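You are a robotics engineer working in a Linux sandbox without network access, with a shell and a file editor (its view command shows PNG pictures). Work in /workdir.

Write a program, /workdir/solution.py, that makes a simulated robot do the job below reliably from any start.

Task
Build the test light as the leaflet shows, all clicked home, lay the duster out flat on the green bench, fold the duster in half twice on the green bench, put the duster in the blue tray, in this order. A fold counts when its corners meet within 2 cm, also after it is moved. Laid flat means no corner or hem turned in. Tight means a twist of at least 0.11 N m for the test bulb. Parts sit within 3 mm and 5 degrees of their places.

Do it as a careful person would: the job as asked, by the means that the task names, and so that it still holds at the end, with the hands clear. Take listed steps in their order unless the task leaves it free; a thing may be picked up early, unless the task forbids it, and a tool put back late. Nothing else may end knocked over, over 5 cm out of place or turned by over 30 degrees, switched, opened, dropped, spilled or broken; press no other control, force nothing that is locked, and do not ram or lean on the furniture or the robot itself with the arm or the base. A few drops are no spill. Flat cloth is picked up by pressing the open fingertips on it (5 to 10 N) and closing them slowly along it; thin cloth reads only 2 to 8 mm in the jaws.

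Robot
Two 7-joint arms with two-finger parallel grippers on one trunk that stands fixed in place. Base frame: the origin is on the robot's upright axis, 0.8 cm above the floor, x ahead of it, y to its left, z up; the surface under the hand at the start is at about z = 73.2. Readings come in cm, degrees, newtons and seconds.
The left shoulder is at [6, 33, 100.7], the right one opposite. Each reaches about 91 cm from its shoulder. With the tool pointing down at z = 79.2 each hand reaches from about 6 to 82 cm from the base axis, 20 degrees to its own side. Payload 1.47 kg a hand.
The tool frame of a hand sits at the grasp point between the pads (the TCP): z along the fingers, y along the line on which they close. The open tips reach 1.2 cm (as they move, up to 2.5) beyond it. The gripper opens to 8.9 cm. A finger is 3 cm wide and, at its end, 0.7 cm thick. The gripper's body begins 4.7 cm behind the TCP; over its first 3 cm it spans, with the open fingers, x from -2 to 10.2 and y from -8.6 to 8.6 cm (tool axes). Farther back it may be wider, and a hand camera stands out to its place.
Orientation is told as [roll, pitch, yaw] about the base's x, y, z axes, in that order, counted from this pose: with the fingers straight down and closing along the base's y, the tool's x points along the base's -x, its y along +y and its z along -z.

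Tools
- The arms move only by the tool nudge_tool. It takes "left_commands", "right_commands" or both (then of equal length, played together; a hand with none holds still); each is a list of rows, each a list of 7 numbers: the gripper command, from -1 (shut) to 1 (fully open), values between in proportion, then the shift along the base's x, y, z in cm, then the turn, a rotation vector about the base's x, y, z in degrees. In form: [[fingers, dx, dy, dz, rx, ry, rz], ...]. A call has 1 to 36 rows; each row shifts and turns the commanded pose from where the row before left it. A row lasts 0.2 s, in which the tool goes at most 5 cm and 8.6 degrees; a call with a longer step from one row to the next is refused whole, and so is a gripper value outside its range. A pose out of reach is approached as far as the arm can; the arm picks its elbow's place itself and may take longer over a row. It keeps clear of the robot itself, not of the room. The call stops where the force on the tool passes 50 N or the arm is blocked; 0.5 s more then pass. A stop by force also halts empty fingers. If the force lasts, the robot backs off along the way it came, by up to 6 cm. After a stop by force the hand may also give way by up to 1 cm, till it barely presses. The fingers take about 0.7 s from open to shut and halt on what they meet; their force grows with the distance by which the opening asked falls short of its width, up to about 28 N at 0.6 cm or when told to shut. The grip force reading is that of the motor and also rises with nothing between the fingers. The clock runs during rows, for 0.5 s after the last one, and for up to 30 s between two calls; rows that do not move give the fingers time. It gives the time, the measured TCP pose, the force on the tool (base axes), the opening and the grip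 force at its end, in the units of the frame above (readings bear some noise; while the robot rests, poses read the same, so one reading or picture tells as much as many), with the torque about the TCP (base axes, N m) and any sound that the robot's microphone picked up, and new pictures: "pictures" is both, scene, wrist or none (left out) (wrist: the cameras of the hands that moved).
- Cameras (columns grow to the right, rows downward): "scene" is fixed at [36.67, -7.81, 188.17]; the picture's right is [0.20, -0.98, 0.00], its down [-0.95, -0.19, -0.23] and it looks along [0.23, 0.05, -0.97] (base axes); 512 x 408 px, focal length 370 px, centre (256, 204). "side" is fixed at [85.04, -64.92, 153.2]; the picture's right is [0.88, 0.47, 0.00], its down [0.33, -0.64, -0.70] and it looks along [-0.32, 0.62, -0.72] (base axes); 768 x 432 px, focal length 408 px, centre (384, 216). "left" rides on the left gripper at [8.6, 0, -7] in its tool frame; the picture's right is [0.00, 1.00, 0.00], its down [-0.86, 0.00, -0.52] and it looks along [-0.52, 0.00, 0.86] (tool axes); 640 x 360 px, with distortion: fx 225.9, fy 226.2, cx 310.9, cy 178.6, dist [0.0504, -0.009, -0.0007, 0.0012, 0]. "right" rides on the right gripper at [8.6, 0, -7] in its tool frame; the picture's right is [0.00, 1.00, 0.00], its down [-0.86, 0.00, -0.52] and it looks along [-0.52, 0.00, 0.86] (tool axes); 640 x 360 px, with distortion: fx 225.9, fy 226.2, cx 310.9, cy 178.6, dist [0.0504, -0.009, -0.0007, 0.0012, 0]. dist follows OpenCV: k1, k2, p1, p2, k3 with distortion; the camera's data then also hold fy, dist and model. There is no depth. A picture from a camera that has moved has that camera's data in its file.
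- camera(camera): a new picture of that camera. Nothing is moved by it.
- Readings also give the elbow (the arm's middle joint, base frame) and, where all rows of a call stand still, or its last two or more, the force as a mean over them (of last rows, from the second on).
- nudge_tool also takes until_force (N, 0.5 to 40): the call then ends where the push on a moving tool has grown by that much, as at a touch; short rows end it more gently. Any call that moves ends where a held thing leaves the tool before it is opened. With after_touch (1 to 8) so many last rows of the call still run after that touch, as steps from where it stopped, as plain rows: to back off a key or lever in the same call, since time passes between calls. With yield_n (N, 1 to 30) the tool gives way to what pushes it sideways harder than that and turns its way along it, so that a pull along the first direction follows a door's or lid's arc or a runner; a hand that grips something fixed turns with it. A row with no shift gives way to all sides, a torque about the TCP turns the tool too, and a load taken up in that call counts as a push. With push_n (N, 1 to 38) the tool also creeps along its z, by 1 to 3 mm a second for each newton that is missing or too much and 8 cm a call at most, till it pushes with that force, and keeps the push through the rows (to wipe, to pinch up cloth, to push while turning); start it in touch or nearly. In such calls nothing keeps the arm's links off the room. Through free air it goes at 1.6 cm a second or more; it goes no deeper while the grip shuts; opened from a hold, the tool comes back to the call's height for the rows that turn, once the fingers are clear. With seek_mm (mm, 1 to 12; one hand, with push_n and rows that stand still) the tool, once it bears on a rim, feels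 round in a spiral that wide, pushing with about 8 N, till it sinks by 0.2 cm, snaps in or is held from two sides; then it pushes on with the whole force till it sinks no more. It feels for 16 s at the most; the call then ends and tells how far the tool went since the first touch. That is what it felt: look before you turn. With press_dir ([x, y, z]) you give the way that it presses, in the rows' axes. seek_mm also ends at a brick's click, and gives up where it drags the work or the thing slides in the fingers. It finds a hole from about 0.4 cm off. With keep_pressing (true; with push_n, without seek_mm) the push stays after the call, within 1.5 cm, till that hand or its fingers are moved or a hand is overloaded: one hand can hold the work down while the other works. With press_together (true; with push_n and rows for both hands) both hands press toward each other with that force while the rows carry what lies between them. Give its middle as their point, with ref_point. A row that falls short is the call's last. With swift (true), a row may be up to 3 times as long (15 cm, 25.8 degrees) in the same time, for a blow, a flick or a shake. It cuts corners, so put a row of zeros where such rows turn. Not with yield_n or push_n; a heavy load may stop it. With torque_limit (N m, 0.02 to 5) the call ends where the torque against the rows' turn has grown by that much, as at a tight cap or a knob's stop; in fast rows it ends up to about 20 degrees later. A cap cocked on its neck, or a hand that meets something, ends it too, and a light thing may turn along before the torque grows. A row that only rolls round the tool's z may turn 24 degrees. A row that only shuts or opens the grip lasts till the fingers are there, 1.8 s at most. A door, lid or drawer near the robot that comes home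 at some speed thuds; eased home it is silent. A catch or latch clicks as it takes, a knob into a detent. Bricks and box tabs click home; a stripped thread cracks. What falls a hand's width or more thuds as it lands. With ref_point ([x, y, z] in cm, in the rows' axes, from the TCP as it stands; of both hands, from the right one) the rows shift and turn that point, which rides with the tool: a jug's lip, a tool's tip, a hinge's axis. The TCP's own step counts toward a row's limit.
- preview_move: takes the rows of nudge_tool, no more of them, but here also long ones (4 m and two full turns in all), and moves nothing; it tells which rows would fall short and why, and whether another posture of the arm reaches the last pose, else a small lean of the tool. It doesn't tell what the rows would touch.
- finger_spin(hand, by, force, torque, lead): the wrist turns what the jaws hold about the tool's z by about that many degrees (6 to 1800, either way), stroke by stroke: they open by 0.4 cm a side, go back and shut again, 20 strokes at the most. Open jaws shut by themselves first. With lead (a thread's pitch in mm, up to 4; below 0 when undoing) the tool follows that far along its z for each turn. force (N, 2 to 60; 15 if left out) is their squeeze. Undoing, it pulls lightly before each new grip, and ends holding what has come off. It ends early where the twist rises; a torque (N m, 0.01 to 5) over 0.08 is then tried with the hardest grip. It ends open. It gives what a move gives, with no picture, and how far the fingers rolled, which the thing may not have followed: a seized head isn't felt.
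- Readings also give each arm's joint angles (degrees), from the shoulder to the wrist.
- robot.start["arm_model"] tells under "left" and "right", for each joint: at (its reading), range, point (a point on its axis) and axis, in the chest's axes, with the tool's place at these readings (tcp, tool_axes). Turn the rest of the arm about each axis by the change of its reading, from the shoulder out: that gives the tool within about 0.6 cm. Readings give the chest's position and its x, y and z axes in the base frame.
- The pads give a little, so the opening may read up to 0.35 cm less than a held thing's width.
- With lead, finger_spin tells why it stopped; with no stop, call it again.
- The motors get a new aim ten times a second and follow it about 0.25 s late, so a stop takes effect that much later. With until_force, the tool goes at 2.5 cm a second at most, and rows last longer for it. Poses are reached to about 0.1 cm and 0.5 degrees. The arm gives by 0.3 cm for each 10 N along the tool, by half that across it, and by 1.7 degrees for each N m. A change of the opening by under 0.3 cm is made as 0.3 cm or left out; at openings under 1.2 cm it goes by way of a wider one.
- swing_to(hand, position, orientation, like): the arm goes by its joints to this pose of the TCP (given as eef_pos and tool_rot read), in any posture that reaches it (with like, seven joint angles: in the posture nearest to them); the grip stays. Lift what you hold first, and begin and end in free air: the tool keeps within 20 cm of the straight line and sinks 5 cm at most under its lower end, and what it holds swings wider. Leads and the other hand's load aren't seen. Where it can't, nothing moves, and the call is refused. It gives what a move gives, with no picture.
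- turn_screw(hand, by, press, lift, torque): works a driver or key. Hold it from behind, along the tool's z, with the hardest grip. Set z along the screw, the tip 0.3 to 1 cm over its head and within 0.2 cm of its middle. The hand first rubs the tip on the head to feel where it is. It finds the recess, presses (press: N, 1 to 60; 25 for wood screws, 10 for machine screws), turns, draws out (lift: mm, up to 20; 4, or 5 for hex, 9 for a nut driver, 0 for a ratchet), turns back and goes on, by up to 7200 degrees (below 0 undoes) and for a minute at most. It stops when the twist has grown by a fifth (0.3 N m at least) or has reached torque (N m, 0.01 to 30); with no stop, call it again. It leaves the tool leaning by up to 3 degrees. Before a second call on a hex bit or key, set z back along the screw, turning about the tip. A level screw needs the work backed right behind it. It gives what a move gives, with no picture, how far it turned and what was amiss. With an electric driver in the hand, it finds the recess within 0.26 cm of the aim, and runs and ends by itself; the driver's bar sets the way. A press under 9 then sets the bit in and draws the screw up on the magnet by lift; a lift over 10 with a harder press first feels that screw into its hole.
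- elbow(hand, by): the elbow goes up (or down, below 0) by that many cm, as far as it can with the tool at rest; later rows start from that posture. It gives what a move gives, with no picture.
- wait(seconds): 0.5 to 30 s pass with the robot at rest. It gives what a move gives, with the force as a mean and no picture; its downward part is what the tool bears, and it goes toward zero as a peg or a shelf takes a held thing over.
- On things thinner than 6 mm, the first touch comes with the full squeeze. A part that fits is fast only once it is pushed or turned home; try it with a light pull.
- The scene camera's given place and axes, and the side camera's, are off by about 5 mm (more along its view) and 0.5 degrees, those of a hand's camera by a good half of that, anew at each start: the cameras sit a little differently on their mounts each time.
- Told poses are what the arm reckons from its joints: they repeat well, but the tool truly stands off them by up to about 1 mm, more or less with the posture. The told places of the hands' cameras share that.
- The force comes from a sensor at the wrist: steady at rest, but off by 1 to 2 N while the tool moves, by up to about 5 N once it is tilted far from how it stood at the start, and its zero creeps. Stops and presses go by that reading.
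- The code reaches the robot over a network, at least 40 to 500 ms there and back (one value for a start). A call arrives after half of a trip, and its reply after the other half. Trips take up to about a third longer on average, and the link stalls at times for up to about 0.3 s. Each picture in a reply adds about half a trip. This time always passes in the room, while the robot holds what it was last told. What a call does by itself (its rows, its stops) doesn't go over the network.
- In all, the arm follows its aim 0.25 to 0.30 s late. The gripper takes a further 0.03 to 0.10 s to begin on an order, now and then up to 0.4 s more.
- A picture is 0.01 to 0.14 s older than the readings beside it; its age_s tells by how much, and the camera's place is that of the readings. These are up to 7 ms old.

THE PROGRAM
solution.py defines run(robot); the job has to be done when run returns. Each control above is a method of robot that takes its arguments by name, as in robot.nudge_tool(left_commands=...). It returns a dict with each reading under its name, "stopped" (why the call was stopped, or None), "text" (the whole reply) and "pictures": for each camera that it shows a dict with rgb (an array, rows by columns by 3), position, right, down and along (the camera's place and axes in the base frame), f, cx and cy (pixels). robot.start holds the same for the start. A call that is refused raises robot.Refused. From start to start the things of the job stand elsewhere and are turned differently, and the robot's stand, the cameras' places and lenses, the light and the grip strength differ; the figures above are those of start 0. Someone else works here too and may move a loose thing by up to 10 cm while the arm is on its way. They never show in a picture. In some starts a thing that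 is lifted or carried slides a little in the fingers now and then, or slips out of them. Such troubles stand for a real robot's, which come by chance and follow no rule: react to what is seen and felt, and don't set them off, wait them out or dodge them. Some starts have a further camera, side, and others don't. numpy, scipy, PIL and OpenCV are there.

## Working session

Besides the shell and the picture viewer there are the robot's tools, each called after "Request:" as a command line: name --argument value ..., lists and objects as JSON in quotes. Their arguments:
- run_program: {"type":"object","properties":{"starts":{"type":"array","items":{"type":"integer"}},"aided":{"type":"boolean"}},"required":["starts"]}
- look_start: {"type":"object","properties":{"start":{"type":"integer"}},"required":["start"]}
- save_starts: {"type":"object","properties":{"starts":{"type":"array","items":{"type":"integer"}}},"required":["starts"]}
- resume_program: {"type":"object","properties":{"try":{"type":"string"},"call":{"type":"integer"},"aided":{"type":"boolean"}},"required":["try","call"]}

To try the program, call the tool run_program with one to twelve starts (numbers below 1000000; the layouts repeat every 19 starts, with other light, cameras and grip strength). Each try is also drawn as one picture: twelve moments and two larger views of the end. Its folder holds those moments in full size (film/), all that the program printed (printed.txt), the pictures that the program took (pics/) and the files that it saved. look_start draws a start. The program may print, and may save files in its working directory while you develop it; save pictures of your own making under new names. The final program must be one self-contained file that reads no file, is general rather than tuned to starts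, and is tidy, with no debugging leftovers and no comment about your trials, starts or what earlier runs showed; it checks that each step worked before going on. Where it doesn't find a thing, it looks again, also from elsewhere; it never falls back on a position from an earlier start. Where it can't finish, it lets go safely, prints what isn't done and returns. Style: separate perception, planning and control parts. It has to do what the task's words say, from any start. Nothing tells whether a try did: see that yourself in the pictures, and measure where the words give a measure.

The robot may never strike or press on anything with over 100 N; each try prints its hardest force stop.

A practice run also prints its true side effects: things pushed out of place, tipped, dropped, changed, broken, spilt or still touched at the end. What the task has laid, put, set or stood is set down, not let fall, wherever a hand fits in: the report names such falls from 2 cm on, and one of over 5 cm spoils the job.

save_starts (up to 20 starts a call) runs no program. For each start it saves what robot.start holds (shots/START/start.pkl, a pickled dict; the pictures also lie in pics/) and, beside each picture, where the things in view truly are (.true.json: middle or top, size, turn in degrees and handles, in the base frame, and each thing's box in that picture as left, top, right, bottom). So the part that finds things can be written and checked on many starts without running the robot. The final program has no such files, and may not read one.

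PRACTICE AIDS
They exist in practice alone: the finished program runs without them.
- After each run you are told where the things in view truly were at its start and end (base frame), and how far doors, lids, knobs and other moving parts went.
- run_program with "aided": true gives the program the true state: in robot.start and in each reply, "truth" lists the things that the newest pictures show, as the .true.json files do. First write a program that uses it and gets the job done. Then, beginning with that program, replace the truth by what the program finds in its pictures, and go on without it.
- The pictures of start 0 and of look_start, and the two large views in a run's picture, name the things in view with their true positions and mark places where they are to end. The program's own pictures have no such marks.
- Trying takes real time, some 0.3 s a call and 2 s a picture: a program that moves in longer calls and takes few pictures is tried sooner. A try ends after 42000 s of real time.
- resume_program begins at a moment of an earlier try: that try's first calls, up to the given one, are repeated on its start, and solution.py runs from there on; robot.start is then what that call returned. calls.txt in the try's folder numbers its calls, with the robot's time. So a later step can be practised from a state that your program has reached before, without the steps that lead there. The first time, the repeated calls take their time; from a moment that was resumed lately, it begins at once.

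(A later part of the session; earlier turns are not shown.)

```bash
cd /workdir; cat src/60_hand.py src/70_cell.py src/45_space.py
```

```text
# ======================================================================================
# Control
# ======================================================================================


class Link:
    """The connection to the robot; it keeps the newest readings and the sounds of catches."""

    def __init__(self, robot):
        self.robot, self.reading, self.sounds = robot, robot.start, []

    def call(self, name, **arguments):
        try:
            reply = getattr(self.robot, name)(**arguments)
        except self.robot.Refused as refusal:
            raise Refusal(f"{name} was refused: {refusal}") from None
        if "left_eef_pos" in reply:
            self.reading = reply
        heard = " ".join(line for line in reply["text"].splitlines() if line.startswith("heard"))
        self.sounds += re.findall("snap|pop", heard.replace("click", "snap"))
        return reply


class Team:
    """One hand, or both in step. Stations and rows are lists with an entry for each hand."""

    def __init__(self, *hands):
        self.hands, self.link = hands, hands[0].link

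    def play(self, rows, **options):
        """Plays the rows, and tells why they were stopped, if they were."""
        for first in range(0, len(rows), 36):
            commands = {f"{hand.side}_commands": list(own) for hand, own in zip(self.hands, zip(*rows[first:first + 36]))}
            stop = self.link.call("nudge_tool", **commands, **options)["stopped"]
            for hand in self.hands if stop or "push_n" in options else ():
                hand.commanded = None
            if stop:
                return stop
        return ""

    def move(self, *stations, opening=None, step=4.5, **options):
        """Sets the opening, then moves straight through the stations. An unasked stop is a mishap.

        The move goes on if a held thing seems to be lost, since that is also felt when the fingertips leave a surface.
        """
        for _ in range(4):
            path = [[hand.aim for hand in self.hands]] * (1 + any(opening not in (None, hand.asked) for hand in self.hands))
            for station in stations:
                legs = list(zip(self.hands, path[-1], station))
                count = max(len(hand.way(start, end, step)) for hand, start, end in legs)
                path += zip(*(hand.way(start, end, step, count) for hand, start, end in legs))
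            for hand, end in zip(self.hands, path[-1]):
                hand.commanded = hand.frame @ end
            stop = self.play([[hand.row(start, end, opening) for hand, start, end in zip(self.hands, *pair)]
                              for pair in zip(path, path[1:])], **options)
            if "left the tool" not in stop:
                break
            misses = length(np.array(path)[..., :3, 3] - [hand.pose[:3, 3] for hand in self.hands]).sum(1)
            stations = path[np.argmin(misses[:-1]) + 1:]
        if stop and not ("until_force" in options and "asked" in stop):
            raise Mishap(stop)
        return stop

    def fingers(self, *openings, shift=(0, 0, 0), **options):
        """Drives the fingers through the openings, a row each, and shifts the hands by so much in each row."""
        for hand in self.hands if any(shift) else ():
            hand.commanded = None
        return self.play([[hand.row(np.eye(4), pose_of(shift), opening) for hand in self.hands] for opening in openings], **options)


class Hand:
    """Moves one hand and takes pictures with its camera, all in the work frame."""

    def __init__(self, link, side):
        self.link, self.side = link, side
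        self.arm = Arm(link.robot.start, side)
        self.frame = np.eye(4)
        self.asked = FULL_OPENING
        self.told_mount = inverse(self.pose) @ View.told_pose(link.robot.start["pictures"][side])
        self.mount = self.told_mount
        self.commanded, self.is_calibrated = None, False
        self.force_zero = self.torque_zero = np.zeros(3)

    def read(self, name):
        return np.array(self.link.reading[f"{self.side}_{name}"])

    @property
    def pose(self):
        rotation = Rotation.from_euler("xyz", self.read("tool_rot"), degrees=True).as_matrix() @ TOOL_DOWN
        return inverse(self.frame) @ pose_of(self.read("eef_pos"), rotation)

    @property
    def aim(self):
        """The pose that the next row starts from."""
        if self.commanded is not None and length(self.commanded[:3, 3] - self.read("eef_pos")) < 0.25:
            return inverse(self.frame) @ self.commanded
        return self.pose

    @property
    def opening(self):
        return float(self.read("gripper_width"))

    @property
    def shoulder(self):
        return apply(inverse(self.frame), self.arm.shoulder)

    def outward(self, point):
        return bearing(np.asarray(point)[..., :2] - self.shoulder[:2])

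    def way(self, start, end, step, least=1):
        """Poses from start to end, turning the wrist the way round that keeps it off its stops."""
        ends = []
        for pose in (start, end):
            (azimuth, lean), middle = azimuth_and_lean(pose), self.outward(pose[:3, 3])
            ends.append(np.r_[pose[:3, 3], middle + wrap(azimuth - middle), lean])
        change = ends[1] - ends[0]
        count = int(np.ceil(max(least, length(change[:3]) / step, (abs(change[3]) + length(change[4:])) / 8.4)))
        return [pose_of(s[:3], attitude(s[3], s[4:])) for s in np.linspace(*ends, count + 1)[1:]]

    def row(self, start, end, opening=None):
        """One row of a move, in the robot's axes."""
        if opening is not None:
            self.asked = opening
        shift = self.frame[:3, :3] @ (end[:3, 3] - start[:3, 3])
        twist = self.frame[:3, :3] @ turn_vector(end[:3, :3] @ start[:3, :3].T)
        return [float(v) for v in (np.clip(2 * self.asked / FULL_OPENING - 1, -1, 1), *shift, *twist)]

    def move(self, *stations, **options):
        return Team(self).move(*([station] for station in stations), **options)

    def fingers(self, *openings, **options):
        return Team(self).fingers(*openings, **options)

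    def nudge(self, shift=(0, 0, 0), twist=(0, 0, 0), count=1, **options):
        """Shifts and turns the commanded pose by so much in all, in `count` rows."""
        step = pose_of(np.divide(shift, count), turn(np.divide(twist, count)))
        if self.commanded is not None:
            before = inverse(self.frame) @ self.commanded
            self.commanded = self.frame @ pose_of(before[:3, 3] + shift, turn(twist) @ before[:3, :3])
        return Team(self).play([[self.row(np.eye(4), step)]] * count, **options)

    def swing(self, pose, posture):
        """Goes to the pose by the joints."""
        target, self.commanded = self.frame @ pose, None
        angles = Rotation.from_matrix(target[:3, :3] @ TOOL_DOWN).as_euler("xyz", degrees=True)
        reply = self.link.call("swing_to", hand=self.side, position=target[:3, 3].tolist(),
                               orientation=angles.tolist(), like=posture.tolist())
        if reply["stopped"]:
            raise Mishap(reply["stopped"])
        self.commanded = target

    def travel(self, space, goal, opening=None, load=None):
        """Goes to the goal by a way that is clear of the obstacles, and arrives with that opening."""
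        try:
            self.follow(space, space.route(self, goal, opening or self.opening, load, direct=True), load)
        except Refusal:
            self.follow(space, space.route(self, goal, opening or self.opening, load, direct=False), load)
        if not np.allclose(self.aim, goal) or opening not in (None, self.asked):
            self.move(goal, opening=opening, step=2.5)

    def follow(self, space, stops, load):
        """Goes up to the first stop and swings on to the others, or goes there straight if the swing is refused."""
        if not np.allclose(stops[0][0], self.aim):
            self.move(stops[0][0], step=3)
        for pose, posture in stops[1:]:
            try:
                self.swing(pose, posture)
            except Refusal:
                straight = self.arm.follow(self.read("joint angles"), self.frame @ np.array(self.way(self.aim, pose, 2)))
                if not space.passable(self, straight, self.opening, 1.2, load):
                    raise
                self.move(pose)
                if length((self.pose - pose)[:3, 3]) > 1:
                    raise

    def rest(self):
        """Lets the arm settle in free air, and takes the force felt there as zero."""
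        self.link.call("wait", seconds=0.5)
        self.force_zero, self.torque_zero = self.read("wrist_force"), self.read("ft_torque")

    @property
    def force(self):
        return (self.read("wrist_force") - self.force_zero) @ self.frame[:3, :3]

    @property
    def twist(self):
        """The torque that resists a clockwise turn."""
        return (self.read("ft_torque") - self.torque_zero)[2]

    def touch(self, pose, beyond, doubt=np.inf, force=3.0, step=0.2):
        """Goes down slowly to the pose and a little beyond, and tells how far above the pose something was touched.

        The force reading wavers in motion, so a touch more than `doubt` above the pose counts only if it repeats.
        """
        before = np.inf
        while True:
            self.move(raised(pose, -beyond), step=step, until_force=force)
            height = self.pose[2, 3] - pose[2, 3]
            if height < doubt or height > before - 0.1:
                return height
            before = height

    def bear(self, force, until=lambda: False):
        """Pushes straight down with that force, in steps that allow for the arm's give."""
        for _ in range(12):
            felt = self.force
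            if until() or abs(force - felt[2]) < 2 and length(felt[:2]) < 2.5:
                return
            arm = self.pose[:3, 3] - self.shoulder
            give = (length(arm[:2]) * UP - arm[2] * unit(arm * [1, 1, 0])) * length(arm[:2]) / ARM_STIFFNESS
            change = np.clip(force - felt[2], -18, 9 if felt[2] < 16 else 4)
            self.nudge(at_height(felt / 30, 0) - give * change, count=3)

    def let_go(self):
        """Sets down whatever the hand may hold, opens it a little and lifts it clear."""
        if self.asked == 0 and self.opening > 0.12:
            self.rest()
            self.touch(raised(self.pose, -self.pose[2, 3]), 0, doubt=0, step=0.5)
            self.fingers(*[self.opening + 1.3] * 2)
        if self.pose[2, 3] < 13:
            self.move(raised(self.pose, 3), step=1)

    def camera_model(self):
        """The hand's camera in the tool frame, with the fingers open."""
        return View(self.link.robot.start["pictures"][self.side], self.mount, np.eye(4), FULL_OPENING)

    def view(self):
        picture = self.link.call("camera", camera=self.side)["pictures"][self.side]
        tool = inverse(self.frame) @ View.told_pose(picture) @ inverse(self.told_mount)
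        return View(picture, tool @ self.mount, tool, self.opening)


class Workcell:
    """Both hands at the bench, with what they have seen of it. One hand works while the other is parked."""

    def __init__(self, link):
        self.link = link
        self.left, self.right = self.hands = Hand(link, "left"), Hand(link, "right")
        self.scene, self.parked = None, []

    def other(self, hand):
        return self.right if hand is self.left else self.left

    def rounds(self, count):
        """Counts the rounds of a step, as long as there is time for the job."""
        for number in range(count):
            if self.link.reading["clock"] > TIME_LIMIT:
                raise Failure("the job takes too long")
            yield number

    def find_bench(self):
        """Finds the board roughly, which sets the work frame, and parks both hands."""
        for shift in ((0, 0, 0), (-6, 0, 4), (14, 0, 0)):
            for hand in self.hands if any(shift) else ():
                hand.move(shifted(hand.aim, shift))
            picture = self.link.call("camera", camera="scene")["pictures"]["scene"]
            views = [hand.view() for hand in self.hands] + [View(picture, View.told_pose(picture))]
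            frame, share = find_board(views, (15, -65), (100, 65), USUAL_BENCH_HEIGHT + np.arange(-3, 4), range(-45, 46, 3), 0.5)
            if share > 0.45:
                break
        else:
            raise Failure("the test light's board is nowhere to be seen")
        for hand, view in zip(self.hands, views):
            hand.frame, view.tool = frame, inverse(frame) @ view.tool
        for view in views:
            view.pose = inverse(frame) @ view.pose
        self.scene = Scene(views)
        for hand in (self.right, self.left):
            self.park(hand)

    def park(self, hand):
        if hand not in self.parked:
            space = self.scene.space()
            hand.travel(space, space.parking(hand))
            self.parked.append(hand)

    def use(self, hand):
        """Gets the other hand out of the way and this one ready."""
        self.park(self.other(hand))
        self.parked = [self.other(hand)]
        for attempt in range(3):
            if not hand.is_calibrated:
                try:
                    self.calibrate(hand, attempt)
                except Mishap as mishap:
                    print(f"Finding the board with the {hand.side} hand: {mishap}")
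        if not hand.is_calibrated:
            raise Failure("the board can't be measured")
        return hand

    def look(self, hand, points, distance, direction=UP, roll=None):
        """A view of the points through the hand's camera."""
        space = self.scene.space()
        hand.travel(space, space.viewpoint(hand, points, distance, direction, roll), FULL_OPENING)
        hand.rest()
        return hand.view()

    def calibrate(self, hand, attempt):
        """Measures the board's place for this hand, and its camera's mount, from two far and five near views."""
        top, outward = BOARD[1::2], hand.outward((0, 0)) + 50 * attempt
        views = [self.look(hand, top * [2, 1.5, 1], 29, roll=-40 + 30 * attempt)]
        board, share = find_board(views, (-22, -28), (22, 28), [0], range(-8, 9), 0.25)
        if share < 0.35:
            raise Mishap("the board isn't where it seemed to be")
        hand.frame, views[0].tool = hand.frame @ board, inverse(board) @ views[0].tool
        for distance, roll, side, slant in ((28, 40, 180, 0.35), (17, 110, 90, 0.5), (17, 55, 180, 0.5), (17, 0, 0, 0),
                                            (17, -55, -90, 0.5), (17, -110, 180, 0.5)):
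            views.append(self.look(hand, top, distance, at_height(heading(outward + side) * slant, 1), roll))
        board, hand.mount = calibrate(views, hand.told_mount)
        hand.frame, hand.is_calibrated = hand.frame @ board, True
        if not self.other(hand).is_calibrated:
            self.other(hand).frame = hand.frame

    def survey(self, hand, wide=False):
        """Looks the bench over for the loose parts and the clutter."""
        xs, ys = ((-13, 3, 18), (-26, -4, 18, 38)) if wide else ((-11, 12), (-9, 15))
        patches = [slab(20, 30, 0, 1) + (x, y, 0) for row, x in enumerate(xs) for y in ys[::1 - 2 * (row % 2)]]
        views = []
        for patch in patches:
            try:
                views.append(self.look(hand, patch, 27))
            except Mishap as mishap:
                print(f"Looking the bench over: {mishap}")
        if not views:
            raise Mishap("the bench can't be looked over")
        self.scene.update(views, (-30, ys[0] - 17), (xs[-1] + 12, ys[-1] + 17))


class Space:
    """The obstacles on the bench and the wall beside it, and ways for a hand among them."""

    def __init__(self, points, wall):
        self.points, self.wall = points.astype(np.float32), wall
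        self.tree = cKDTree(points)

    def clearance(self, poses, opening, load=None):
        """Distance of the gripper and its load (points in the tool frame) from the obstacles, up to 3 cm."""
        boxes = gripper_boxes(opening).astype(np.float32)
        middles, halves = boxes.mean(1)[:, None], np.diff(boxes, axis=1) / 2
        bulk = np.concatenate([box(*corners) * [1, side, 1] for corners in boxes[2:] for side in (1, -1)])
        gaps = []
        for pose in poses:
            outline = apply(pose, bulk)
            gap = min(3.0, 3 * outline[:, 2].min(), self.wall - 1 - outline[:, 1].max())
            local = (self.points - pose[:3, 3].astype(np.float32)) @ pose[:3, :3].astype(np.float32)
            local[:, 1] = np.abs(local[:, 1])
            local = local[(local[:, 2] < 5.5) & (local[:, 1] < 11.5) & (np.abs(local[:, 0] - 3) < 12)]
            beyond = np.abs(local - middles) - halves
            gap = (length(np.maximum(beyond, 0)) + np.minimum(beyond.max(-1), 0)).min(initial=gap)
            if load is not None:
                carried = apply(pose, load)
                gap = min(gap, carried[:, 2].min(), self.tree.query(carried, distance_upper_bound=3)[0].min())
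            gaps.append(gap)
        return np.array(gaps)

    def elbow_room(self, hand, joints):
        """How far the arm's middle joints keep from the wall."""
        return self.wall - apply(inverse(hand.frame), hand.arm.chain(joints)[1][:, 2:6])[..., 1].max(1)

    def strain(self, hand, poses):
        """A cost for holding each pose: it grows near the arm's limits and is infinite beyond them."""
        joints, reached = hand.arm.solve(hand.frame @ np.asarray(poses))
        spare = np.minimum(joints - hand.arm.low, hand.arm.high - joints)
        spare[:, 3] = np.minimum(joints[:, 3] - 33, 172 - joints[:, 3])
        cost = np.sum(np.maximum(30 - spare, 0) ** 2, 1) / 300
        return np.where(reached & (spare[:, 3] > 6) & (self.elbow_room(hand, joints) > 12.5), cost, np.inf)

    def best(self, hand, options, costs, opening, margin, roomy=1.0, lowest=np.inf):
        """Index and cost of the cheapest option (a list of poses) that the hand reaches clear of everything."""
        options, costs = np.asarray(options), np.asarray(costs, float)
        order, choice = np.argsort(costs), None
        for first in range(0, len(order), 40):
            batch = order[first:first + 40]
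            batch = batch[costs[batch] < lowest]
            if not len(batch):
                break
            strains = self.strain(hand, options[batch].reshape(-1, 4, 4)).reshape(len(batch), -1).max(1)
            for index, cost in zip(batch, costs[batch] + strains):
                if cost < lowest:
                    gap = self.clearance(options[index], opening).min()
                    cost += 3 * max(roomy - gap, 0)
                    if gap >= margin and cost < lowest:
                        choice, lowest = index, cost
        return choice, lowest

    def passable(self, hand, postures, opening, margin, load=None):
        """Whether the hand keeps clear of the obstacles, and the elbow of the wall, in all the postures."""
        if postures is None:
            return False
        room, poses = self.elbow_room(hand, postures), inverse(hand.frame) @ hand.arm.chain(postures)[0]
        return room.min() > min(12, room[0] - 0.3) and self.clearance(poses, opening, load).min() >= margin

    def ways_up(self, hand, pose, joints, opening, load):
        """Poses in free air that the hand gets to from `pose` in a straight line, each with its usual posture."""
        margin = min(1.0, self.clearance([pose], opening, load)[0] - 0.25)
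        inward, ways = at_height(-heading(hand.outward(pose[:3, 3])), 0), []
        for rise in [0] + [level - pose[2, 3] for level in (9, 12, 15, 19, 23, 28) if level > pose[2, 3] + 1]:
            for slant in (0, 0.3, -0.3, 0.8):
                top = shifted(pose, rise * (UP + slant * inward))
                postures = hand.arm.follow(joints, hand.frame @ np.array(hand.way(pose, top, 1.5)))
                if self.passable(hand, postures, opening, margin, load):
                    ways.append((top, postures[-1]))
                    break
        return [way for way in ways if self.clearance(way[:1], opening, load)[0] > 2]

    def can_swing(self, hand, start, end, load):
        """Whether the way by the joints is clear between two stops, each a pose with its posture."""
        count = int(np.abs(start[1] - end[1]).max() / 7 + length((start[0] - end[0])[:3, 3]) / 3) + 2
        return self.passable(hand, np.linspace(start[1], end[1], count), hand.opening, 2, load)

    def detours(self, hand, goal):
        """Stops in the free air nearer to the shoulder, halfway round to the goal."""
        outwards = np.array([hand.outward(pose[:3, 3]) for pose in (hand.aim, goal)])
        roll = wrap([azimuth_and_lean(pose)[0] for pose in (hand.aim, goal)] - outwards).mean()
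        poses = np.array([pose_of(at_height(hand.shoulder[:2] + heading(outward) * reach, 22), attitude(outward + roll))
                          for reach in (48, 40) for outward in (outwards.mean(), *outwards)])
        return [(pose, posture) for pose, posture, reached in zip(poses, *hand.arm.solve(hand.frame @ poses)) if reached]

    def route(self, hand, goal, opening, load, direct):
        """The stops of the lowest clear way to the goal: straight up to the first, swings to the others, and down."""
        usual, final = hand.arm.solve(hand.frame @ np.array([hand.aim, goal]))[0]
        ups = (self.ways_up(hand, hand.aim, hand.read("joint angles"), hand.opening, load)
               or self.ways_up(hand, hand.aim, usual, hand.opening, load))
        downs = self.ways_up(hand, goal, final, opening, load)
        for stops in sorted(itertools.product(ups, downs), key=lambda stops: sum(pose[2, 3] for pose, _ in stops)):
            if direct and self.can_swing(hand, *stops, load):
                return stops
        for detour in self.detours(hand, goal):
            up, down = (next((end for end in ends if self.can_swing(hand, end, detour, load)), None) for ends in (ups, downs))
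            if up and down:
                return up, detour, down
        raise Mishap("there is no clear way for the hand")

    def parking(self, hand):
        """A pose in which the hand is out of the other one's way."""
        poses = np.array([pose_of(at_height(hand.shoulder[:2] + heading(angle) * reach, 25), attitude(angle))
                          for angle in range(-45, 46, 5) for reach in (38, 45)])
        costs = np.abs(poses[:, 1, 3] - (50 if hand.side == "left" else -42)) / 5 + np.maximum(poses[:, 0, 3] + 12, 0) / 8
        choice, _ = self.best(hand, poses[:, None], costs, FULL_OPENING, 2.5)
        if choice is None:
            raise Mishap("there is no room to park the hand")
        return poses[choice]

    def hides(self, eyes, target):
        """Whether an obstacle stands between each eye and the target."""
        lines = target + unit(eyes - target)[:, None] * np.arange(1.5, 14, 0.5)[:, None]
        return self.tree.query(lines, distance_upper_bound=1)[0].min(1) < 0.9

    def viewpoint(self, hand, points, distance, direction=UP, roll=None):
        """A tool pose from which the camera sees the points, from about that distance and direction."""
        target = np.mean(points, 0)
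        outward, camera = hand.outward(target), hand.camera_model()
        unhidden = cv2.erode(camera.unhidden, np.ones((15, 15), np.uint8))
        sights = unit([(x, y, 1) for x in (0, -0.4, 0.4) for y in (-0.2, -0.42, 0.03)]) @ hand.mount[:3, :3].T
        present = wrap(azimuth_and_lean(hand.aim)[0] - outward)
        poses, costs = [], []
        for azimuth in range(-140, 141, 20):
            side, away = heading(outward + azimuth), heading(outward)
            turning = abs(azimuth - present) / 150 if roll is None else abs(azimuth - roll) / 25
            for lean, sight, far in itertools.product((0 * side, 18 * side, 35 * side, -15 * side, 20 * away, 38 * away),
                                                      sights, (1, 1.25)):
                rotation = attitude(outward + azimuth, lean)
                ray = rotation @ sight
                poses.append(pose_of(target - ray * distance * far - rotation @ hand.mount[:3, 3], rotation))
                costs.append(turning + length(lean) / 70 + 12 * length(ray + unit(direction)) ** 2 + 5 * (far - 1)
                             + abs(sight[1]))
        poses, costs = np.array(poses), np.array(costs)
        seen = camera.sample(unhidden, (np.asarray(points) - poses[:, None, :3, 3]) @ poses[:, :3, :3]).mean(1)
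        costs += 3 * self.hides((poses @ hand.mount)[:, :3, 3], target) + 40 * (1 - seen)
        costs[poses[:, 2, 3] < 6] = np.inf
        choice, _ = self.best(hand, poses[:, None], costs, FULL_OPENING, 1.5)
        if choice is None:
            raise Mishap("the hand's camera can't be brought there")
        return poses[choice]
```

```bash
cd /workdir; cat dev/hooks.py dev/trace.py dev/w1.py dev/c1.py; cat src/28_bench.py src/20_view.py
```

```text
# ---------------- dev hooks ----------------
import os,time,json,glob,pickle
np.set_printoptions(precision=2,suppress=True,linewidth=190)
_T0=time.time(); _LOG=open('log.txt','w') if 'runs' in os.getcwd() else None
def log(*a): print('%4.0f'%(time.time()-_T0),*a,file=_LOG,flush=True)
def start_id(): return int(os.getcwd().split('start')[-1].split('_')[0])
def shot_truth(i):
    T={}
    for f in glob.glob(f'/workdir/shots/{i}/pics/*.true.json'):
        for t in json.load(open(f))['things']:
            if t['name']=='blue tray' and 'top' not in t: continue
            T[t['name']]=t
    return T
def true_frame(T):
    b=T['green bench']; return pose_of(b['top'],turn(UP*(b['yaw']+90)))@pose_of([-12.5,18.5,0])
TRUTH={}; _N=[0]; LIMIT=[1500]
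_call=Link.call
def _logged(self,name,**kw):
    _N[0]+=1
    if _N[0]==1: LIMIT.append(time.time())
    if time.time()-LIMIT[1]>LIMIT[0]: raise TimeoutError('watchdog')
    try: r=_call(self,name,**kw)
    except Mishap as e: log('   #',_N[0],e); raise
    for t in r.get('truth') or []:
        if t['name']=='blue tray' and 'top' not in t: continue
        TRUTH[t['name']]=t
    if r.get('stopped') and 'asked' not in r['stopped'] and 'seek_mm' not in kw: log('   #',_N[0],name,'STOPPED',r['stopped'])
    return r
Link.call=_logged
_V=[0]
def keep(v,tag,**extra):
    os.makedirs('v',exist_ok=True)
    d=dict(png=cv2.imencode('.png',v.rgb[...,::-1])[1],f=v.focal[0],fy=v.focal[1],cx=v.centre[0],cy=v.centre[1],dist=v.distortion,pose=v.pose,tool=v.tool,opening=v.opening,truth=dict(TRUTH),call=_N[0],**extra)
    pickle.dump(d,open('v/%03d_%s.pkl'%(_V[0],tag),'wb')); _V[0]+=1
def loadv(f):
    d=pickle.load(open(f,'rb')); d['rgb']=cv2.imdecode(d['png'],1)[...,::-1]; v=View(d,d['pose'],d['tool'],d['opening']); v.d=d; return v
def extra(r): return ' | '.join(l.split('; the commanded')[0] for l in r['text'].split('\n') if not l.startswith(('left_','right_','chest','clock','right joints','left joints','stops so far')))
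def fix_start(robot):
    """resume support"""
    d=pickle.load(open(f'/workdir/shots/{start_id()%19}/start.pkl','rb'))
    if 'arm_model' not in robot.start or robot.start.get('clock',1)>0:
        r=robot.wait(seconds=1); r['arm_model']=d['arm_model']
        r['pictures']={c:robot.camera(camera=c)['pictures'][c] for c in('left','right','scene')}
        robot.start=r
def rig(robot):
    fix_start(robot)
    L=Link(robot); T=shot_truth(start_id()); F=true_frame(T); TRUTH.update(T)
    l,r=Hand(L,'left'),Hand(L,'right'); l.frame=r.frame=F
    for h in (l,r): h.asked=0 if h.read('grasp_force')>8 else h.opening
    for t in robot.start.get('truth') or []:
        if t['name']!='blue tray': TRUTH[t['name']]=t
    return L,l,r,F
def tipp(p,R,w): return pose_of(np.array(p,float)-R[:,2]*tip_reach(w),R)
def heard(r): return ' '.join(l for l in r['text'].split('\n') if l.startswith('heard'))
TN={HOLDER:'bulb holder',RING:'skirt ring',BULB:'test bulb',SWITCH:'switch module',FUSE:'fuse bridge',PROBE:'probe terminal',NEON:'pilot neon'}
import traceback
def after(cls,name,fn):
    f=getattr(cls,name)
    def g(self,*a,**k):
        x=f(self,*a,**k)
        try: fn(self,x,*a,**k)
        except Exception as e: log('traceerr',name,repr(e))
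        return x
    setattr(cls,name,g)
def tr(p,h):
    t=TRUTH.get(TN[p])
    return '' if t is None else 'true %s t%d'%(apply(inverse(h.frame),t['centre']),t['tilt'])
def ps(p,P): return '%s t%.0f y%.0f'%(p.middle(P),tilt_of(P),bearing(-P[:3,2]) if abs(P[2,2])<.9 else bearing(P[:3,0]))
TAG=['init']
_print=print
def print(*a,**k):
    _print(*a,**k)
    if 'file' not in k: log('PRINT #%d'%_N[0],*a)
after(Hand,'view',lambda h,v:keep(v,TAG[0],frame=h.frame,side=h.side))
after(Link,'call',lambda L,r,*a,**k:heard(r) and log('   #%d'%_N[0],heard(r)))
after(Workcell,'calibrate',lambda c,x,h,a:log('cal #%d'%_N[0],h.side,(inverse(true_frame(shot_truth(start_id()%19)))@h.frame)[:3,3],(inverse(h.told_mount)@h.mount)[:3,3]))
after(Workcell,'survey',lambda c,x,h,w=False:log('survey #%d v%d'%(_N[0],_V[0]),w,[(p.name[-4:],*p.middle(P)[:2].round().astype(int).tolist()) for p,P in c.scene.poses.items() if p not in c.scene.fitted]))
after(Builder,'inspect',lambda b,x,p:log('inspect #%d v%d'%(_N[0],_V[0]),p.name[-6:],x,ps(p,b.scene.poses[p]),tr(p,b.hand)))
after(TransferPlanner,'step',lambda s,t,h:log(' plan',s.hand.side,t and '%.0f>%.0f w%.1f o%.1f grip%s to %s'%(180-tilt_of(t.start@t.grip),180-tilt_of(t.goal@t.grip),t.width,t.opening,t.grip[:3,3],t.goal[:2,3].round(1))))
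after(Builder,'take',lambda b,x,p,t:log(' took #%d'%_N[0],b.hand.opening))
_sd=Builder.set_down
def sd(b,p,place,seat):
    TAG[0]='held'; b.hand.view(); TAG[0]=p.name[-4:]; log(' over #%d v%d'%(_N[0],_V[0]),(b.hand.pose-place)[:3,3],tr(p,b.hand)); n=_N[0]; x=_sd(b,p,place,seat); log(' set',x,_N[0]-n,(b.hand.pose-place)[:3,3],b.hand.force); return x
Builder.set_down=sd
after(Builder,'latch_holder',lambda b,x,r:log(' latch #%d'%_N[0],x))
after(Builder,'press_home',lambda b,x,p:log(' pressed #%d'%_N[0],np.array(ZS[-3:])-ZS[-4]))
ZS=[]
after(Hand,'touch',lambda h,x,p,*a,**k:ZS.extend([p[2,3],h.pose[2,3]]))
after(Hand,'bear',lambda h,x,*a,**k:ZS.append(h.pose[2,3]))
TW=[]
after(Hand,'nudge',lambda h,x,*a,**k:TW.append(h.twist) if 'twist' in k else 'torque_limit' in k and log(' stroke #%d'%_N[0],x[:30]))
after(Builder,'wring',lambda b,x,*a:(log(' wring #%d'%_N[0],x,np.array(TW[-12:])),TW.clear()))
after(Hand,'bear',lambda h,x,f,*a,**k:f>100 and log('  bear #%d'%_N[0],f,h.force,h.pose[:3,3]))
def save_state(c,name,folder=None):
    pickle.dump(dict(hands=[(h.frame,h.mount,h.told_mount,h.is_calibrated,h.asked) for h in c.hands],parked=[h.side for h in c.parked],low=c.scene.low,high=c.scene.high,clutter=c.scene.clutter,poses={KIT.index(p):P for p,P in c.scene.poses.items()},fitted=[KIT.index(p) for p in c.scene.fitted],sounds=c.link.sounds,tray=c.scene.tray,folder=folder,call=_N[0]),open(name+'.state','wb')); folder or log('STATE',name,'#%d'%_N[0],'t%.0f'%c.link.reading['clock'])
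def load_state(robot,path):
    fix_start(robot); c=Workcell(Link(robot)); d=pickle.load(open(path,'rb'))
    for h,x in zip(c.hands,d['hands']): h.frame,h.mount,h.told_mount,h.is_calibrated,h.asked=x
    c.parked=[h for h in c.hands if h.side in d['parked']]; S=c.scene=Scene.__new__(Scene); S.low,S.high,S.clutter=d['low'],d['high'],d['clutter']; S.poses={KIT[i]:P for i,P in d['poses'].items()}; S.fitted=[KIT[i] for i in d['fitted']]; c.link.sounds+=d['sounds']; S.tray=d.get('tray'); c.folder=d.get('folder'); return c
after(Builder,'fit',lambda b,x,p:save_state(b.cell,p.name.split()[-1]))

def corners(F): return apply(inverse(F),TRUTH['duster']['own_corners'])
def gaps(F):
    C=corners(F); return np.sort([length(a-b) for a,b in itertools.combinations(C,2)])
_TOP=[0]; LAST=[None]
after(Hand,'view',lambda h,v:LAST.__setitem__(0,v))
def looked(f,d):
    v=LAST[0]; n=len(f.folds); half=(24,18,12)[n]; c=f.place if n==0 else d.middle; k=128/half; F=f.hand.frame
    im=v.sample(v.rgb,at_height(grid(c-half,c+half-1/k,1/k),f.level()))[::-1,::-1,::-1].copy(); C=corners(F)
    for i,p in enumerate(C): cv2.circle(im,(int((c[1]+half-p[1])*k),int((c[0]+half-p[0])*k)),2,[(0,0,255),(255,0,0),(0,0,0),(255,255,255)][i],1)
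    G=gaps(F); tag='%d #%d f%d %.2f'%(start_id(),_N[0],n,[TRUTH['duster']['lies_open'],G[1],G[-1]][n]); cv2.putText(im,tag,(3,250),0,.5,(255,255,255),1); cv2.imwrite('top%02d.png'%_TOP[0],im); _TOP[0]+=1
    more=''
    if n: A=d.axes(f.folds[0]); more='%s %s %s'%(np.diff(d.spans(A[0]))[[0,-1],0].round(1),np.diff(d.spans(A[1]))[[0,-1],0].round(1),((C[:,:2]-d.middle)@A.T).round(1).tolist())
    log('look',tag,'v%d'%_V[0],int(is_folded(d,f.folds)),'a%.2f'%(d.area/DUSTER_SIDE**2*2**n),d.middle.round(1),more)
    save_state(f.cell,'c%d'%_N[0],dict(folds=f.folds,tugs=f.tugs,place=f.place,last_seen=f.last_seen))
after(Folder,'look',looked)
after(Folder,'__init__',lambda f,x,c:log('folder #%d'%_N[0],f.place,f.scene.tray[:2,3],f.scene.low,f.scene.high))
after(Team,'fingers',lambda t,x,*a,**k:'push_n' in k and a[-1]==0 and len(a)>5 and log(' pinch #%d'%_N[0],[(h.side[0],h.opening) for h in t.hands]))
after(Folder,'pinch',lambda f,x,d,lay,*a:log(' lay',lay.along.round(1),[(int(azimuth_and_lean(p)[0]),int(180.5-tilt_of(p))) for p in lay.stations[0]],'c%.1f'%lay.cost))
RESUME=None; LIMIT[0]=2700
_run=run
def run(robot):
    try:
        if not RESUME: return _run(robot)
        c=load_state(robot,'/workdir/runs/'+RESUME+'.state')
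        if c.folder: f=Folder.__new__(Folder); f.cell,f.scene,f.hand=c,c.scene,c.left; f.__dict__.update(c.folder)
        else:
            b=Builder(c)
            for p in KIT:
                if p not in c.scene.fitted: b.fit(p)
            f=Folder(c)
        f.finish()
    except Exception as e: log('EXC',traceback.format_exc()[-600:])
LIMIT[0]=1500
def run(robot):
    try:
        c=Workcell(Link(robot)); c.find_bench(); Folder(c).finish()
    except Exception as e: log('EXC',traceback.format_exc()[-600:])
def bench_extent(views):
    """Low and high corner of the part of the bench top that is seen round the board."""
    places = grid((-45, -60), (70, 110), 0.5)
    green = np.max([view.sample(view.colours["green"], at_height(places, 0)) for view in views], 0) > 0.5
    patches, _ = ndimage.label(ndimage.binary_opening(green, iterations=2))
    top = patches == np.argmax(np.bincount(patches.ravel())[1:]) + 1
    xs, ys = places[top.sum(1) > 16, 0, 0], places[0, top.sum(0) > 16, 1]
    return np.array([xs[0], ys[0]]), np.array([xs[-1], ys[-1]])


def find_clutter(views, known, low, high, ground=("green",)):
    """Points on whatever stands on the bench besides the known pieces: all space through which no ground is seen."""
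    places = grid(np.maximum(low + 1.5, -40), np.minimum(high - 1.5, (34, 90)), 0.6)
    heights = np.r_[np.arange(0.3, CLUTTER_HEIGHT, 0.7), np.arange(CLUTTER_HEIGHT + 1, LEAFLET_HEIGHT, 1.5)]
    layers = []
    for view in views:
        clear = view.outside(known, 3)
        layers.append(np.dstack([sum(view.colours[name] for name in ground), view.unhidden * (1 - clear), view.unhidden * clear]))
    solid = np.zeros(places.shape[:2] + heights.shape, bool)
    for level, height in enumerate(heights):
        seen = np.max([view.sample(layer, at_height(places, height)) for view, layer in zip(views, layers)], 0) > 0.5
        green, explained, unexplained = np.moveaxis(seen, -1, 0)
        below = solid[..., level - 1] if level else ndimage.binary_opening(~green & (unexplained | ~explained))
        solid[..., level] = below & ~green
    tallest = np.minimum(CLUTTER_EDGE_HEIGHT + 0.3 * ndimage.distance_transform_edt(solid[..., 0]), CLUTTER_HEIGHT)
    solid &= heights < (tallest + LEAFLET_SLOPE * np.maximum(places[..., 0] - low[0] - BACK_ROW, 0))[..., None]
    sides, tops = (solid & ~ndimage.binary_erosion(solid, np.ones(shape)) for shape in ((3, 3, 1), (1, 1, 3)))
    tops[::2], tops[:, ::2], tops[..., 0] = False, False, False
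    x, y, z = np.nonzero(sides | tops)
    return at_height(places[x, y], heights[z])


class Scene:
    """What is known of the bench: its extent, the parts' poses and everything else that stands on it."""

    def __init__(self, views):
        self.low, self.high = bench_extent(views)
        self.poses, self.fitted, self.tray = {}, [], None
        self.clutter = find_clutter(views, self.pieces(), self.low, self.high)

    def pieces(self):
        return [BOARD] + RIM_PIECES + [piece for part, pose in self.poses.items() for piece in part.at(pose)]

    def finder(self, part, views):
        others = [(other.colour, piece) for other, pose in self.poses.items() if other is not part for piece in other.at(pose)]
        alike = RIM_PIECES + [piece for colour, piece in others if colour == part.colour]
        return Finder(part, views, alike, [piece for _, piece in others])

    def update(self, views, low, high):
        """Finds the loose parts within the rectangle anew, each at a place of its own, and then the clutter."""
        self.poses = {part: self.poses[part] for part in self.fitted}
        sightings = []
        for part in (part for part in KIT if part not in self.fitted):
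            finder = self.finder(part, views)
            poses = finder.search(np.maximum(low, self.low + 1), high)[:3]
            sightings.append([(part, pose, finder.quality(pose) - 0.45) for pose in poses] + [None])

        def worth(choice):
            found = [sighting for sighting in choice if sighting]
            clash = any(length(a.middle(pose_a) - b.middle(pose_b)) < 0.4 * (a.size[:2].min() + b.size[:2].min())
                        for (a, pose_a, _), (b, pose_b, _) in itertools.combinations(found, 2))
            return -1 if clash else sum(excess * abs(excess) for _, _, excess in found)

        self.poses.update(sighting[:2] for sighting in max(itertools.product(*sightings), key=worth) if sighting)
        self.clutter = find_clutter(views, self.pieces(), self.low, self.high)

    def update_tray(self, views):
        """Finds the tray, the front edge of the bench, and the clutter apart from the duster."""
        outline = Outline.find(views, "blue", TRAY_HEIGHT, (self.low[0], 0), self.high + 3)
        if not outline or abs(outline.area / TRAY_SIDE ** 2 - 1) > 0.2:
            raise Mishap("the tray isn't seen")
        self.low[0] = bench_extent(views)[0][0]
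        middle = cv2.minAreaRect(outline.points.astype(np.float32))[0]
        self.tray = pose_of(at_height(middle, 0), turn(UP * outline.yaw))
        self.clutter = find_clutter(views, self.pieces() + [apply(self.tray, TRAY)], self.low, self.high, ("green", "yellow"))

    def space(self, without=(), board=True):
        things = [apply(pose, part.skin) for part, pose in self.poses.items() if part not in without]
        things += [] if self.tray is None else [apply(self.tray, TRAY_SKIN)]
        return Space(np.concatenate([self.clutter] + things + [BOARD_SKIN] * board), self.high[1] - 0.5)


# ======================================================================================
# Perception
# ======================================================================================


class View:
    """One picture with the camera that took it, placed in the work frame."""

    def __init__(self, picture, pose, tool=None, opening=None):
        self.rgb = np.ascontiguousarray(picture["rgb"])
        self.focal = np.array([picture["f"], picture.get("fy", picture["f"])])
        self.centre = np.array([picture["cx"], picture["cy"]])
        self.distortion = np.array(picture.get("dist", np.zeros(5)), float)
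        self.pose, self.tool, self.opening = pose, tool, opening

    @staticmethod
    def told_pose(picture):
        axes = np.column_stack([picture["right"], picture["down"], picture["along"]])
        return pose_of(picture["position"], turn(turn_vector(axes)))

    @property
    def eye(self):
        return self.pose[:3, 3]

    def project(self, points):
        local = (np.asarray(points, float) - self.eye) @ self.pose[:3, :3]
        x, y = np.moveaxis(local[..., :2] / np.maximum(local[..., 2:], 0.2), -1, 0)
        k1, k2, p1, p2, k3 = self.distortion
        r = np.minimum(x * x + y * y, 4)
        gain = 1 + r * (k1 + r * (k2 + r * k3)) + 2 * np.clip(p1 * y + p2 * x, -0.1, 0.1)
        return np.stack([x * gain + p2 * r, y * gain + p1 * r], -1) * self.focal + self.centre

    def rays(self, pixels):
        flat = ((np.asarray(pixels, float) - self.centre) / self.focal).reshape(-1, 1, 2)
        ideal = cv2.undistortPoints(flat, np.eye(3), self.distortion).reshape(np.shape(pixels))
        return unit(at_height(ideal, 1)) @ self.pose[:3, :3].T

    def on_level(self, pixels, z):
        """Where the pixels' rays meet the level plane at height z."""
        rays = self.rays(pixels)
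        return self.eye + rays * (z - self.eye[2]) / np.minimum(rays[..., 2:], -1e-3)

    @cached_property
    def unhidden(self):
        """1 where the picture shows the room, 0 where the hand's own fingers are in the way."""
        mask = np.ones(self.rgb.shape[:2], np.uint8)
        if self.tool is not None:
            for corners, side in itertools.product(gripper_boxes(self.opening)[:5], (1, -1)):
                pixels = self.project(apply(self.tool, box(*corners) * [1, side, 1]))
                cv2.fillConvexPoly(mask, cv2.convexHull(np.clip(pixels, -4000, 4000).astype(np.int32)), 0)
        return cv2.erode(mask, np.ones((9, 9), np.uint8), borderValue=0).astype(np.float32)

    @cached_property
    def colours(self):
        """A mask for each colour name. Colours are judged against the bench's green, which evens out the light."""
        red, green, blue = np.moveaxis(np.log(cv2.GaussianBlur(self.rgb.astype(np.float32), (0, 0), 0.7) + 6), -1, 0)
        shades = np.stack([red - green, blue - green, green])
        bench = np.all(np.abs(shades[:2] + 0.24) < 0.22, 0) & (shades[0] + shades[1] < -0.25) & (green > 3.6)
        usual = np.median(shades[:, bench], 1) if bench.sum() > 2000 else np.array([-0.17, -0.21, 4.75])
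        warmth, blueness, light = shades - usual[:, None, None]
        masks = {"green": (warmth < 0.115 + 0.12 * np.minimum(light + 0.7, 0)) & (np.abs(blueness + 0.08) < 0.32),
                 "blue": (blueness - warmth > 0.45) & (light > -1.8),
                 "red": (warmth > 0.8) & (warmth + light > -0.6) & (blueness > -0.4),
                 "yellow": (blueness < -0.4) & (warmth + 0.3 * blueness < 0.33)}
        rest = ~np.any(list(masks.values()), 0)
        masks["wood"] = rest & (warmth > 0.42) & (blueness < -0.1) & (light > -1.0)
        masks["brown"] = rest & ~masks["wood"] & ((warmth > 0.25) & (light < 0.1) | (light < -1.7))
        masks["black"] = rest & (warmth < 0.28) & (light < np.minimum(6 * (blueness - 0.13), 0).clip(-0.8))
        masks["pale"] = rest & (warmth < 0.34) & (np.abs(blueness) < 0.25) & (light > -0.85)
        masks["pale"] = masks["pale"] * np.where(masks["black"], 0.4, 1)
        mirroring = (warmth < 0.36) & (light < surroundings(light) - 0.8)
        masks["black"] = fill_marks(masks["black"] | mirroring, masks["yellow"])
        return {name: (mask * self.unhidden).astype(np.float32) for name, mask in masks.items()}

    def sample(self, image, points, outside=0.0):
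        """Values of an image of this view at the given points."""
        pixels = self.project(points).astype(np.float32)
        table = pixels.reshape(-1, pixels.shape[-2], 2)
        values = cv2.remap(image, table, None, cv2.INTER_LINEAR, borderValue=(outside,) * 4)
        return values.reshape(pixels.shape[:-1] + image.shape[2:])

    def window(self, points, margin):
        """Left, top, width and height of the part of the picture round the points."""
        pixels = np.clip(self.project(points), -margin, np.array(self.rgb.shape[1::-1]) + margin)
        return tuple(int(v) for v in (*(pixels.min(0) - margin), *(np.ptp(pixels, axis=0) + 2 * margin)))

    def silhouette(self, pieces, window):
        """How much of each pixel of the window the convex pieces cover."""
        canvas = np.zeros((4 * window[3], 4 * window[2]), np.uint8)
        pixels = np.clip((self.project(np.concatenate(pieces)) - window[:2]) * 4 + 1.5, -1e4, 1e4)
        for corners in np.split(np.round(16 * pixels).astype(np.int32), np.cumsum([len(p) for p in pieces])[:-1]):
            cv2.fillConvexPoly(canvas, cv2.convexHull(corners), 255, shift=4)
        return cv2.resize(canvas, window[2:], interpolation=cv2.INTER_AREA) / np.float32(255)

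    def outside(self, pieces, margin=2):
        """1 in all pixels that are clear of the convex pieces by the margin."""
        if not len(pieces):
            return np.ones_like(self.unhidden)
        covered = self.silhouette(pieces, (0, 0, *self.unhidden.shape[::-1]))
        return cv2.erode(1 - covered, np.ones((2 * margin + 1,) * 2))


def surroundings(light):
    """The usual brightness round each pixel."""
    small = cv2.resize(np.clip(50 * (light + 3), 0, 255).astype(np.uint8), None, fx=0.25, fy=0.25, interpolation=cv2.INTER_AREA)
    return cv2.resize(cv2.medianBlur(small, 31), light.shape[::-1]) / 50 - 3


def fill_marks(mask, marks):
    """The mask with those of its holes filled that hold a mark."""
    holes, _ = ndimage.label(ndimage.binary_fill_holes(ndimage.binary_closing(mask, iterations=2)) & ~mask)
    return mask | (holes > 0) & np.isin(holes, holes[marks])


def cut_out(image, window):
    return cv2.warpAffine(image, np.float32([[1, 0, -window[0]], [0, 1, -window[1]]]), window[2:])
```

```bash
cd /workdir; for k in 1 5 7 12; do echo "== $k"; sed -n '/folder/,$p' runs/071_start$k/log.txt | cut -c1-190 | head -24; done
```

```text
== 1
1037 folder #568 [-8.   25.19] [-2.56 54.37] [-22.5 -60. ] [49.5 70. ]
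1048 look 1 #571 f0 0.31 v84 0 a0.30 [-1.8 32.1] 
1065 look 1 #580 f0 0.40 v85 0 a0.39 [-0.2 32.6] 
1087 look 1 #589 f0 0.43 v86 0 a0.43 [-1.9 30. ] 
1107 look 1 #598 f0 0.61 v87 0 a0.60 [ 4.  24.6] 
1123 look 1 #607 f0 0.62 v88 0 a0.60 [-6.3 30.1] 
1137 look 1 #616 f0 0.64 v89 0 a0.62 [-3.2 31.5] 
1153 look 1 #625 f0 0.71 v90 0 a0.70 [-5.6 30.1] 
1170 look 1 #634 f0 0.73 v91 0 a0.73 [-0.8 23.6] 
1186 look 1 #643 f0 0.74 v92 0 a0.74 [-6.5 28.9] 
1200 look 1 #652 f0 0.80 v93 0 a0.79 [-4.  29.8] 
1215 look 1 #661 f0 0.79 v94 0 a0.79 [-4.  29.8] 
1232 look 1 #670 f0 0.77 v95 0 a0.77 [-0.6 23.7] 
1246 look 1 #679 f0 0.79 v96 0 a0.79 [-6.  28.3] 
1261 look 1 #688 f0 0.81 v97 0 a0.81 [-3.8 29.1] 
1275 look 1 #697 f0 0.84 v98 0 a0.83 [-4.1 28.8] 
1295 look 1 #706 f0 0.79 v99 0 a0.79 [-1.1 23.3] 
1311 look 1 #715 f0 0.82 v100 0 a0.82 [-5.7 27.5] 
1326 look 1 #724 f0 0.84 v101 0 a0.84 [-3.9 28.4] 
1341 look 1 #733 f0 0.87 v102 0 a0.87 [-4.2 28. ] 
1358 look 1 #742 f0 0.82 v103 0 a0.82 [-1.6 23. ] 
1372 look 1 #751 f0 0.87 v104 0 a0.87 [-6.3 27.4] 
1386 look 1 #760 f0 0.90 v105 0 a0.90 [-4.4 28. ] 
1403 look 1 #769 f0 0.94 v106 0 a0.95 [-5.  26.8] 
== 5
 829 folder #491 [-3.   26.92] [-2.48 54.83] [-22.5 -60. ] [48.5 68. ]
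 833 look 5 #494 f0 0.33 v81 0 a0.31 [-1.6 24.8] 
 852 look 5 #503 f0 0.57 v82 0 a0.57 [ 4.1 30.3] 
 873 look 5 #512 f0 0.88 v83 0 a0.88 [-4.4 23.3] 
 897 look 5 #521 f0 0.96 v84 1 a0.97 [ 0.4 22.4] 
 916 look 5 #530 f0 0.97 v85 1 a0.98 [-2.7 26.2] 
 959  pinch #538 [('l', 0.19), ('r', 0.29)]
 959  lay [ 1. -0.] [(89, 0), (89, 0)] c0.9
 993 look 5 #547 f1 5.49 v87 1 a0.93 [ 0.6 26.2] [12.  13.2] [27.2 26.9] [[-5.5, 14.3], [-6.8, -13.3], [-1.4, -13.9], [-1.8, 13.3]]
1037  pinch #553 [('l', 0.53)]
1037  lay [0.1 1. ] [(-3, 0)] c0.5
1083 look 5 #561 f2 6.06 v89 1 a0.96 [-0.1 27.5] [12.5 12.8] [13.9 14. ] [[-5.7, -6.1], [-6.9, -6.4], [-1.8, -7.4], [-0.9, -5.9]]
1114  pinch #567 [('l', 0.77)]
1114  lay [1. 0.] [(-97, 0)] c0.3
1183 look 5 #575 f2 6.30 v91 1 a0.98 [-1.4 55.8] [12.8 12.4] [13.7 13.3] [[-6.1, -6.2], [-7.2, -6.0], [-1.8, -7.9], [-0.9, -6.0]]
== 7
 861 folder #503 [-3.   26.72] [-2.31 54.44] [-22.5 -60. ] [49.5 69.5]
 866 look 7 #506 f0 0.32 v85 0 a0.31 [ 1.7 29.2] 
 884 look 7 #515 f0 0.49 v86 0 a0.47 [ 5.2 32. ] 
 905 look 7 #524 f0 0.75 v87 0 a0.75 [-8.6 26. ] 
 920 look 7 #533 f0 0.87 v88 0 a0.87 [-1.  23.6] 
 935 look 7 #542 f0 0.91 v89 0 a0.91 [-2.  24.6] 
 951 look 7 #551 f0 0.97 v90 1 a0.98 [ 1.7 26.8] 
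 991  pinch #559 [('l', 0.23), ('r', 0.23)]
 991  lay [1.  0.1] [(95, 0), (95, 0)] c2.9
1025 look 7 #568 f1 4.40 v92 0 a0.87 [ 5.8 27. ] [11.1 11.3] [28.4 27.6] [[-5.7, 14.4], [-5.9, -12.9], [-1.7, -14.2], [-2.6, 13.3]]
1048 look 7 #577 f0 0.44 v93 0 a0.43 [-9.5 20.2] 
1082 look 7 #586 f0 0.43 v94 0 a0.42 [-5.8 21.3] 
1100 look 7 #595 f0 0.44 v95 0 a0.43 [-6.9 22.3] 
1119 look 7 #604 f0 0.45 v96 0 a0.45 [ 5.1 29.6] 
1139 look 7 #613 f0 0.45 v97 0 a0.44 [-9.8 22.6] 
1164 look 7 #622 f0 0.45 v98 0 a0.44 [-8.1 22.8] 
1177 look 7 #631 f0 0.45 v99 0 a0.44 [-9.  23.5] 
1197 look 7 #640 f0 0.45 v100 0 a0.45 [ 4.3 30.2] 
1221 look 7 #649 f0 0.45 v101 0 a0.44 [-9.9 22.6] 
1246 look 7 #658 f0 0.45 v102 0 a0.44 [-7.9 22.8] 
1259 look 7 #667 f0 0.45 v103 0 a0.44 [-8.8 23.9] 
1282 look 7 #676 f0 0.45 v104 0 a0.45 [ 4.2 30.3] 
1308 look 7 #685 f0 0.45 v105 0 a0.44 [-9.7 22.5] 
1339 look 7 #694 f0 0.45 v106 0 a0.44 [-8.1 22.6] 
== 12
1006 folder #553 [-3.   26.69] [-2.5  54.38] [-22.5 -60. ] [49.5 68. ]
1010 look 12 #556 f0 0.36 v93 0 a0.33 [ 5.8 25.4] 
1027 look 12 #565 f0 0.50 v94 0 a0.48 [ 9.1 29.1] 
1050 look 12 #574 f0 0.69 v95 0 a0.69 [-6.  23.2] 
1079 look 12 #584 f0 0.80 v96 0 a0.81 [ 1.1 20. ] 
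1095 look 12 #593 f0 0.86 v97 0 a0.87 [-0.2 21.6] 
1110 look 12 #602 f0 0.98 v98 1 a0.98 [ 2.7 26.1] 
1145  pinch #611 [('l', 0.24), ('r', 0.31)]
1145  lay [1.  0.1] [(97, 0), (97, 0)] c3.4
1183 look 12 #623 f1 3.71 v101 0 a0.87 [ 6.4 26.5] [12.  10.5] [27.7  7.2] [[-6.4, 13.4], [-5.3, -13.8], [-2.0, -14.2], [-2.7, 13.1]]
1206 look 12 #632 f0 0.48 v102 0 a0.47 [-10.1  21.5] 
1240 look 12 #644 f0 0.46 v104 0 a0.47 [ 0.2 22.1] 
1254 look 12 #653 f0 0.47 v105 0 a0.46 [-1.2 23.9] 
1275 look 12 #662 f0 0.46 v106 0 a0.47 [ 7.8 28.1] 
1302 look 12 #671 f0 0.47 v107 0 a0.46 [-9.8 22.6] 
1337 look 12 #683 f0 0.47 v109 0 a0.46 [-3.  22.3] 
1352 look 12 #692 f0 0.47 v110 0 a0.46 [-4.5 24.2] 
1372 look 12 #701 f0 0.46 v111 0 a0.47 [ 6.5 29.2] 
1398 look 12 #710 f0 0.47 v112 0 a0.46 [-10.2  23.1] 
1428 look 12 #719 f0 0.47 v113 0 a0.46 [-8.4 23.2] 
1443 look 12 #728 f0 0.46 v114 0 a0.46 [-9.6 25. ] 
1465 look 12 #737 f0 0.47 v115 0 a0.46 [ 4.5 30.3] 
1492 look 12 #746 f0 0.48 v116 0 a0.46 [-9.8 23.3] 
1522 look 12 #755 f0 0.47 v117 0 a0.46 [-8.  23.4] 
```

```bash
cd /workdir; cat > dev/tops.py <<'E'
import sys,glob,cv2,numpy as np
n=int(sys.argv[1]); rows=[]
for a in sys.argv[2:]:
    r,_,s=a.partition(':'); fs=sorted(glob.glob(f'/workdir/runs/{r}/top*.png'))[int(s or 0):][:n]
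    ims=[cv2.resize(cv2.imread(f),(200,200),interpolation=cv2.INTER_AREA) for f in fs]; ims+=[np.zeros((200,200,3),np.uint8)]*(n-len(ims)); rows.append(np.hstack(ims))
cv2.imwrite('/workdir/m.png',np.vstack(rows))
E
python dev/tops.py 9 071_start1 071_start5 071_start7 071_start12 071_start11 071_start14
```

```text
(no output)
```

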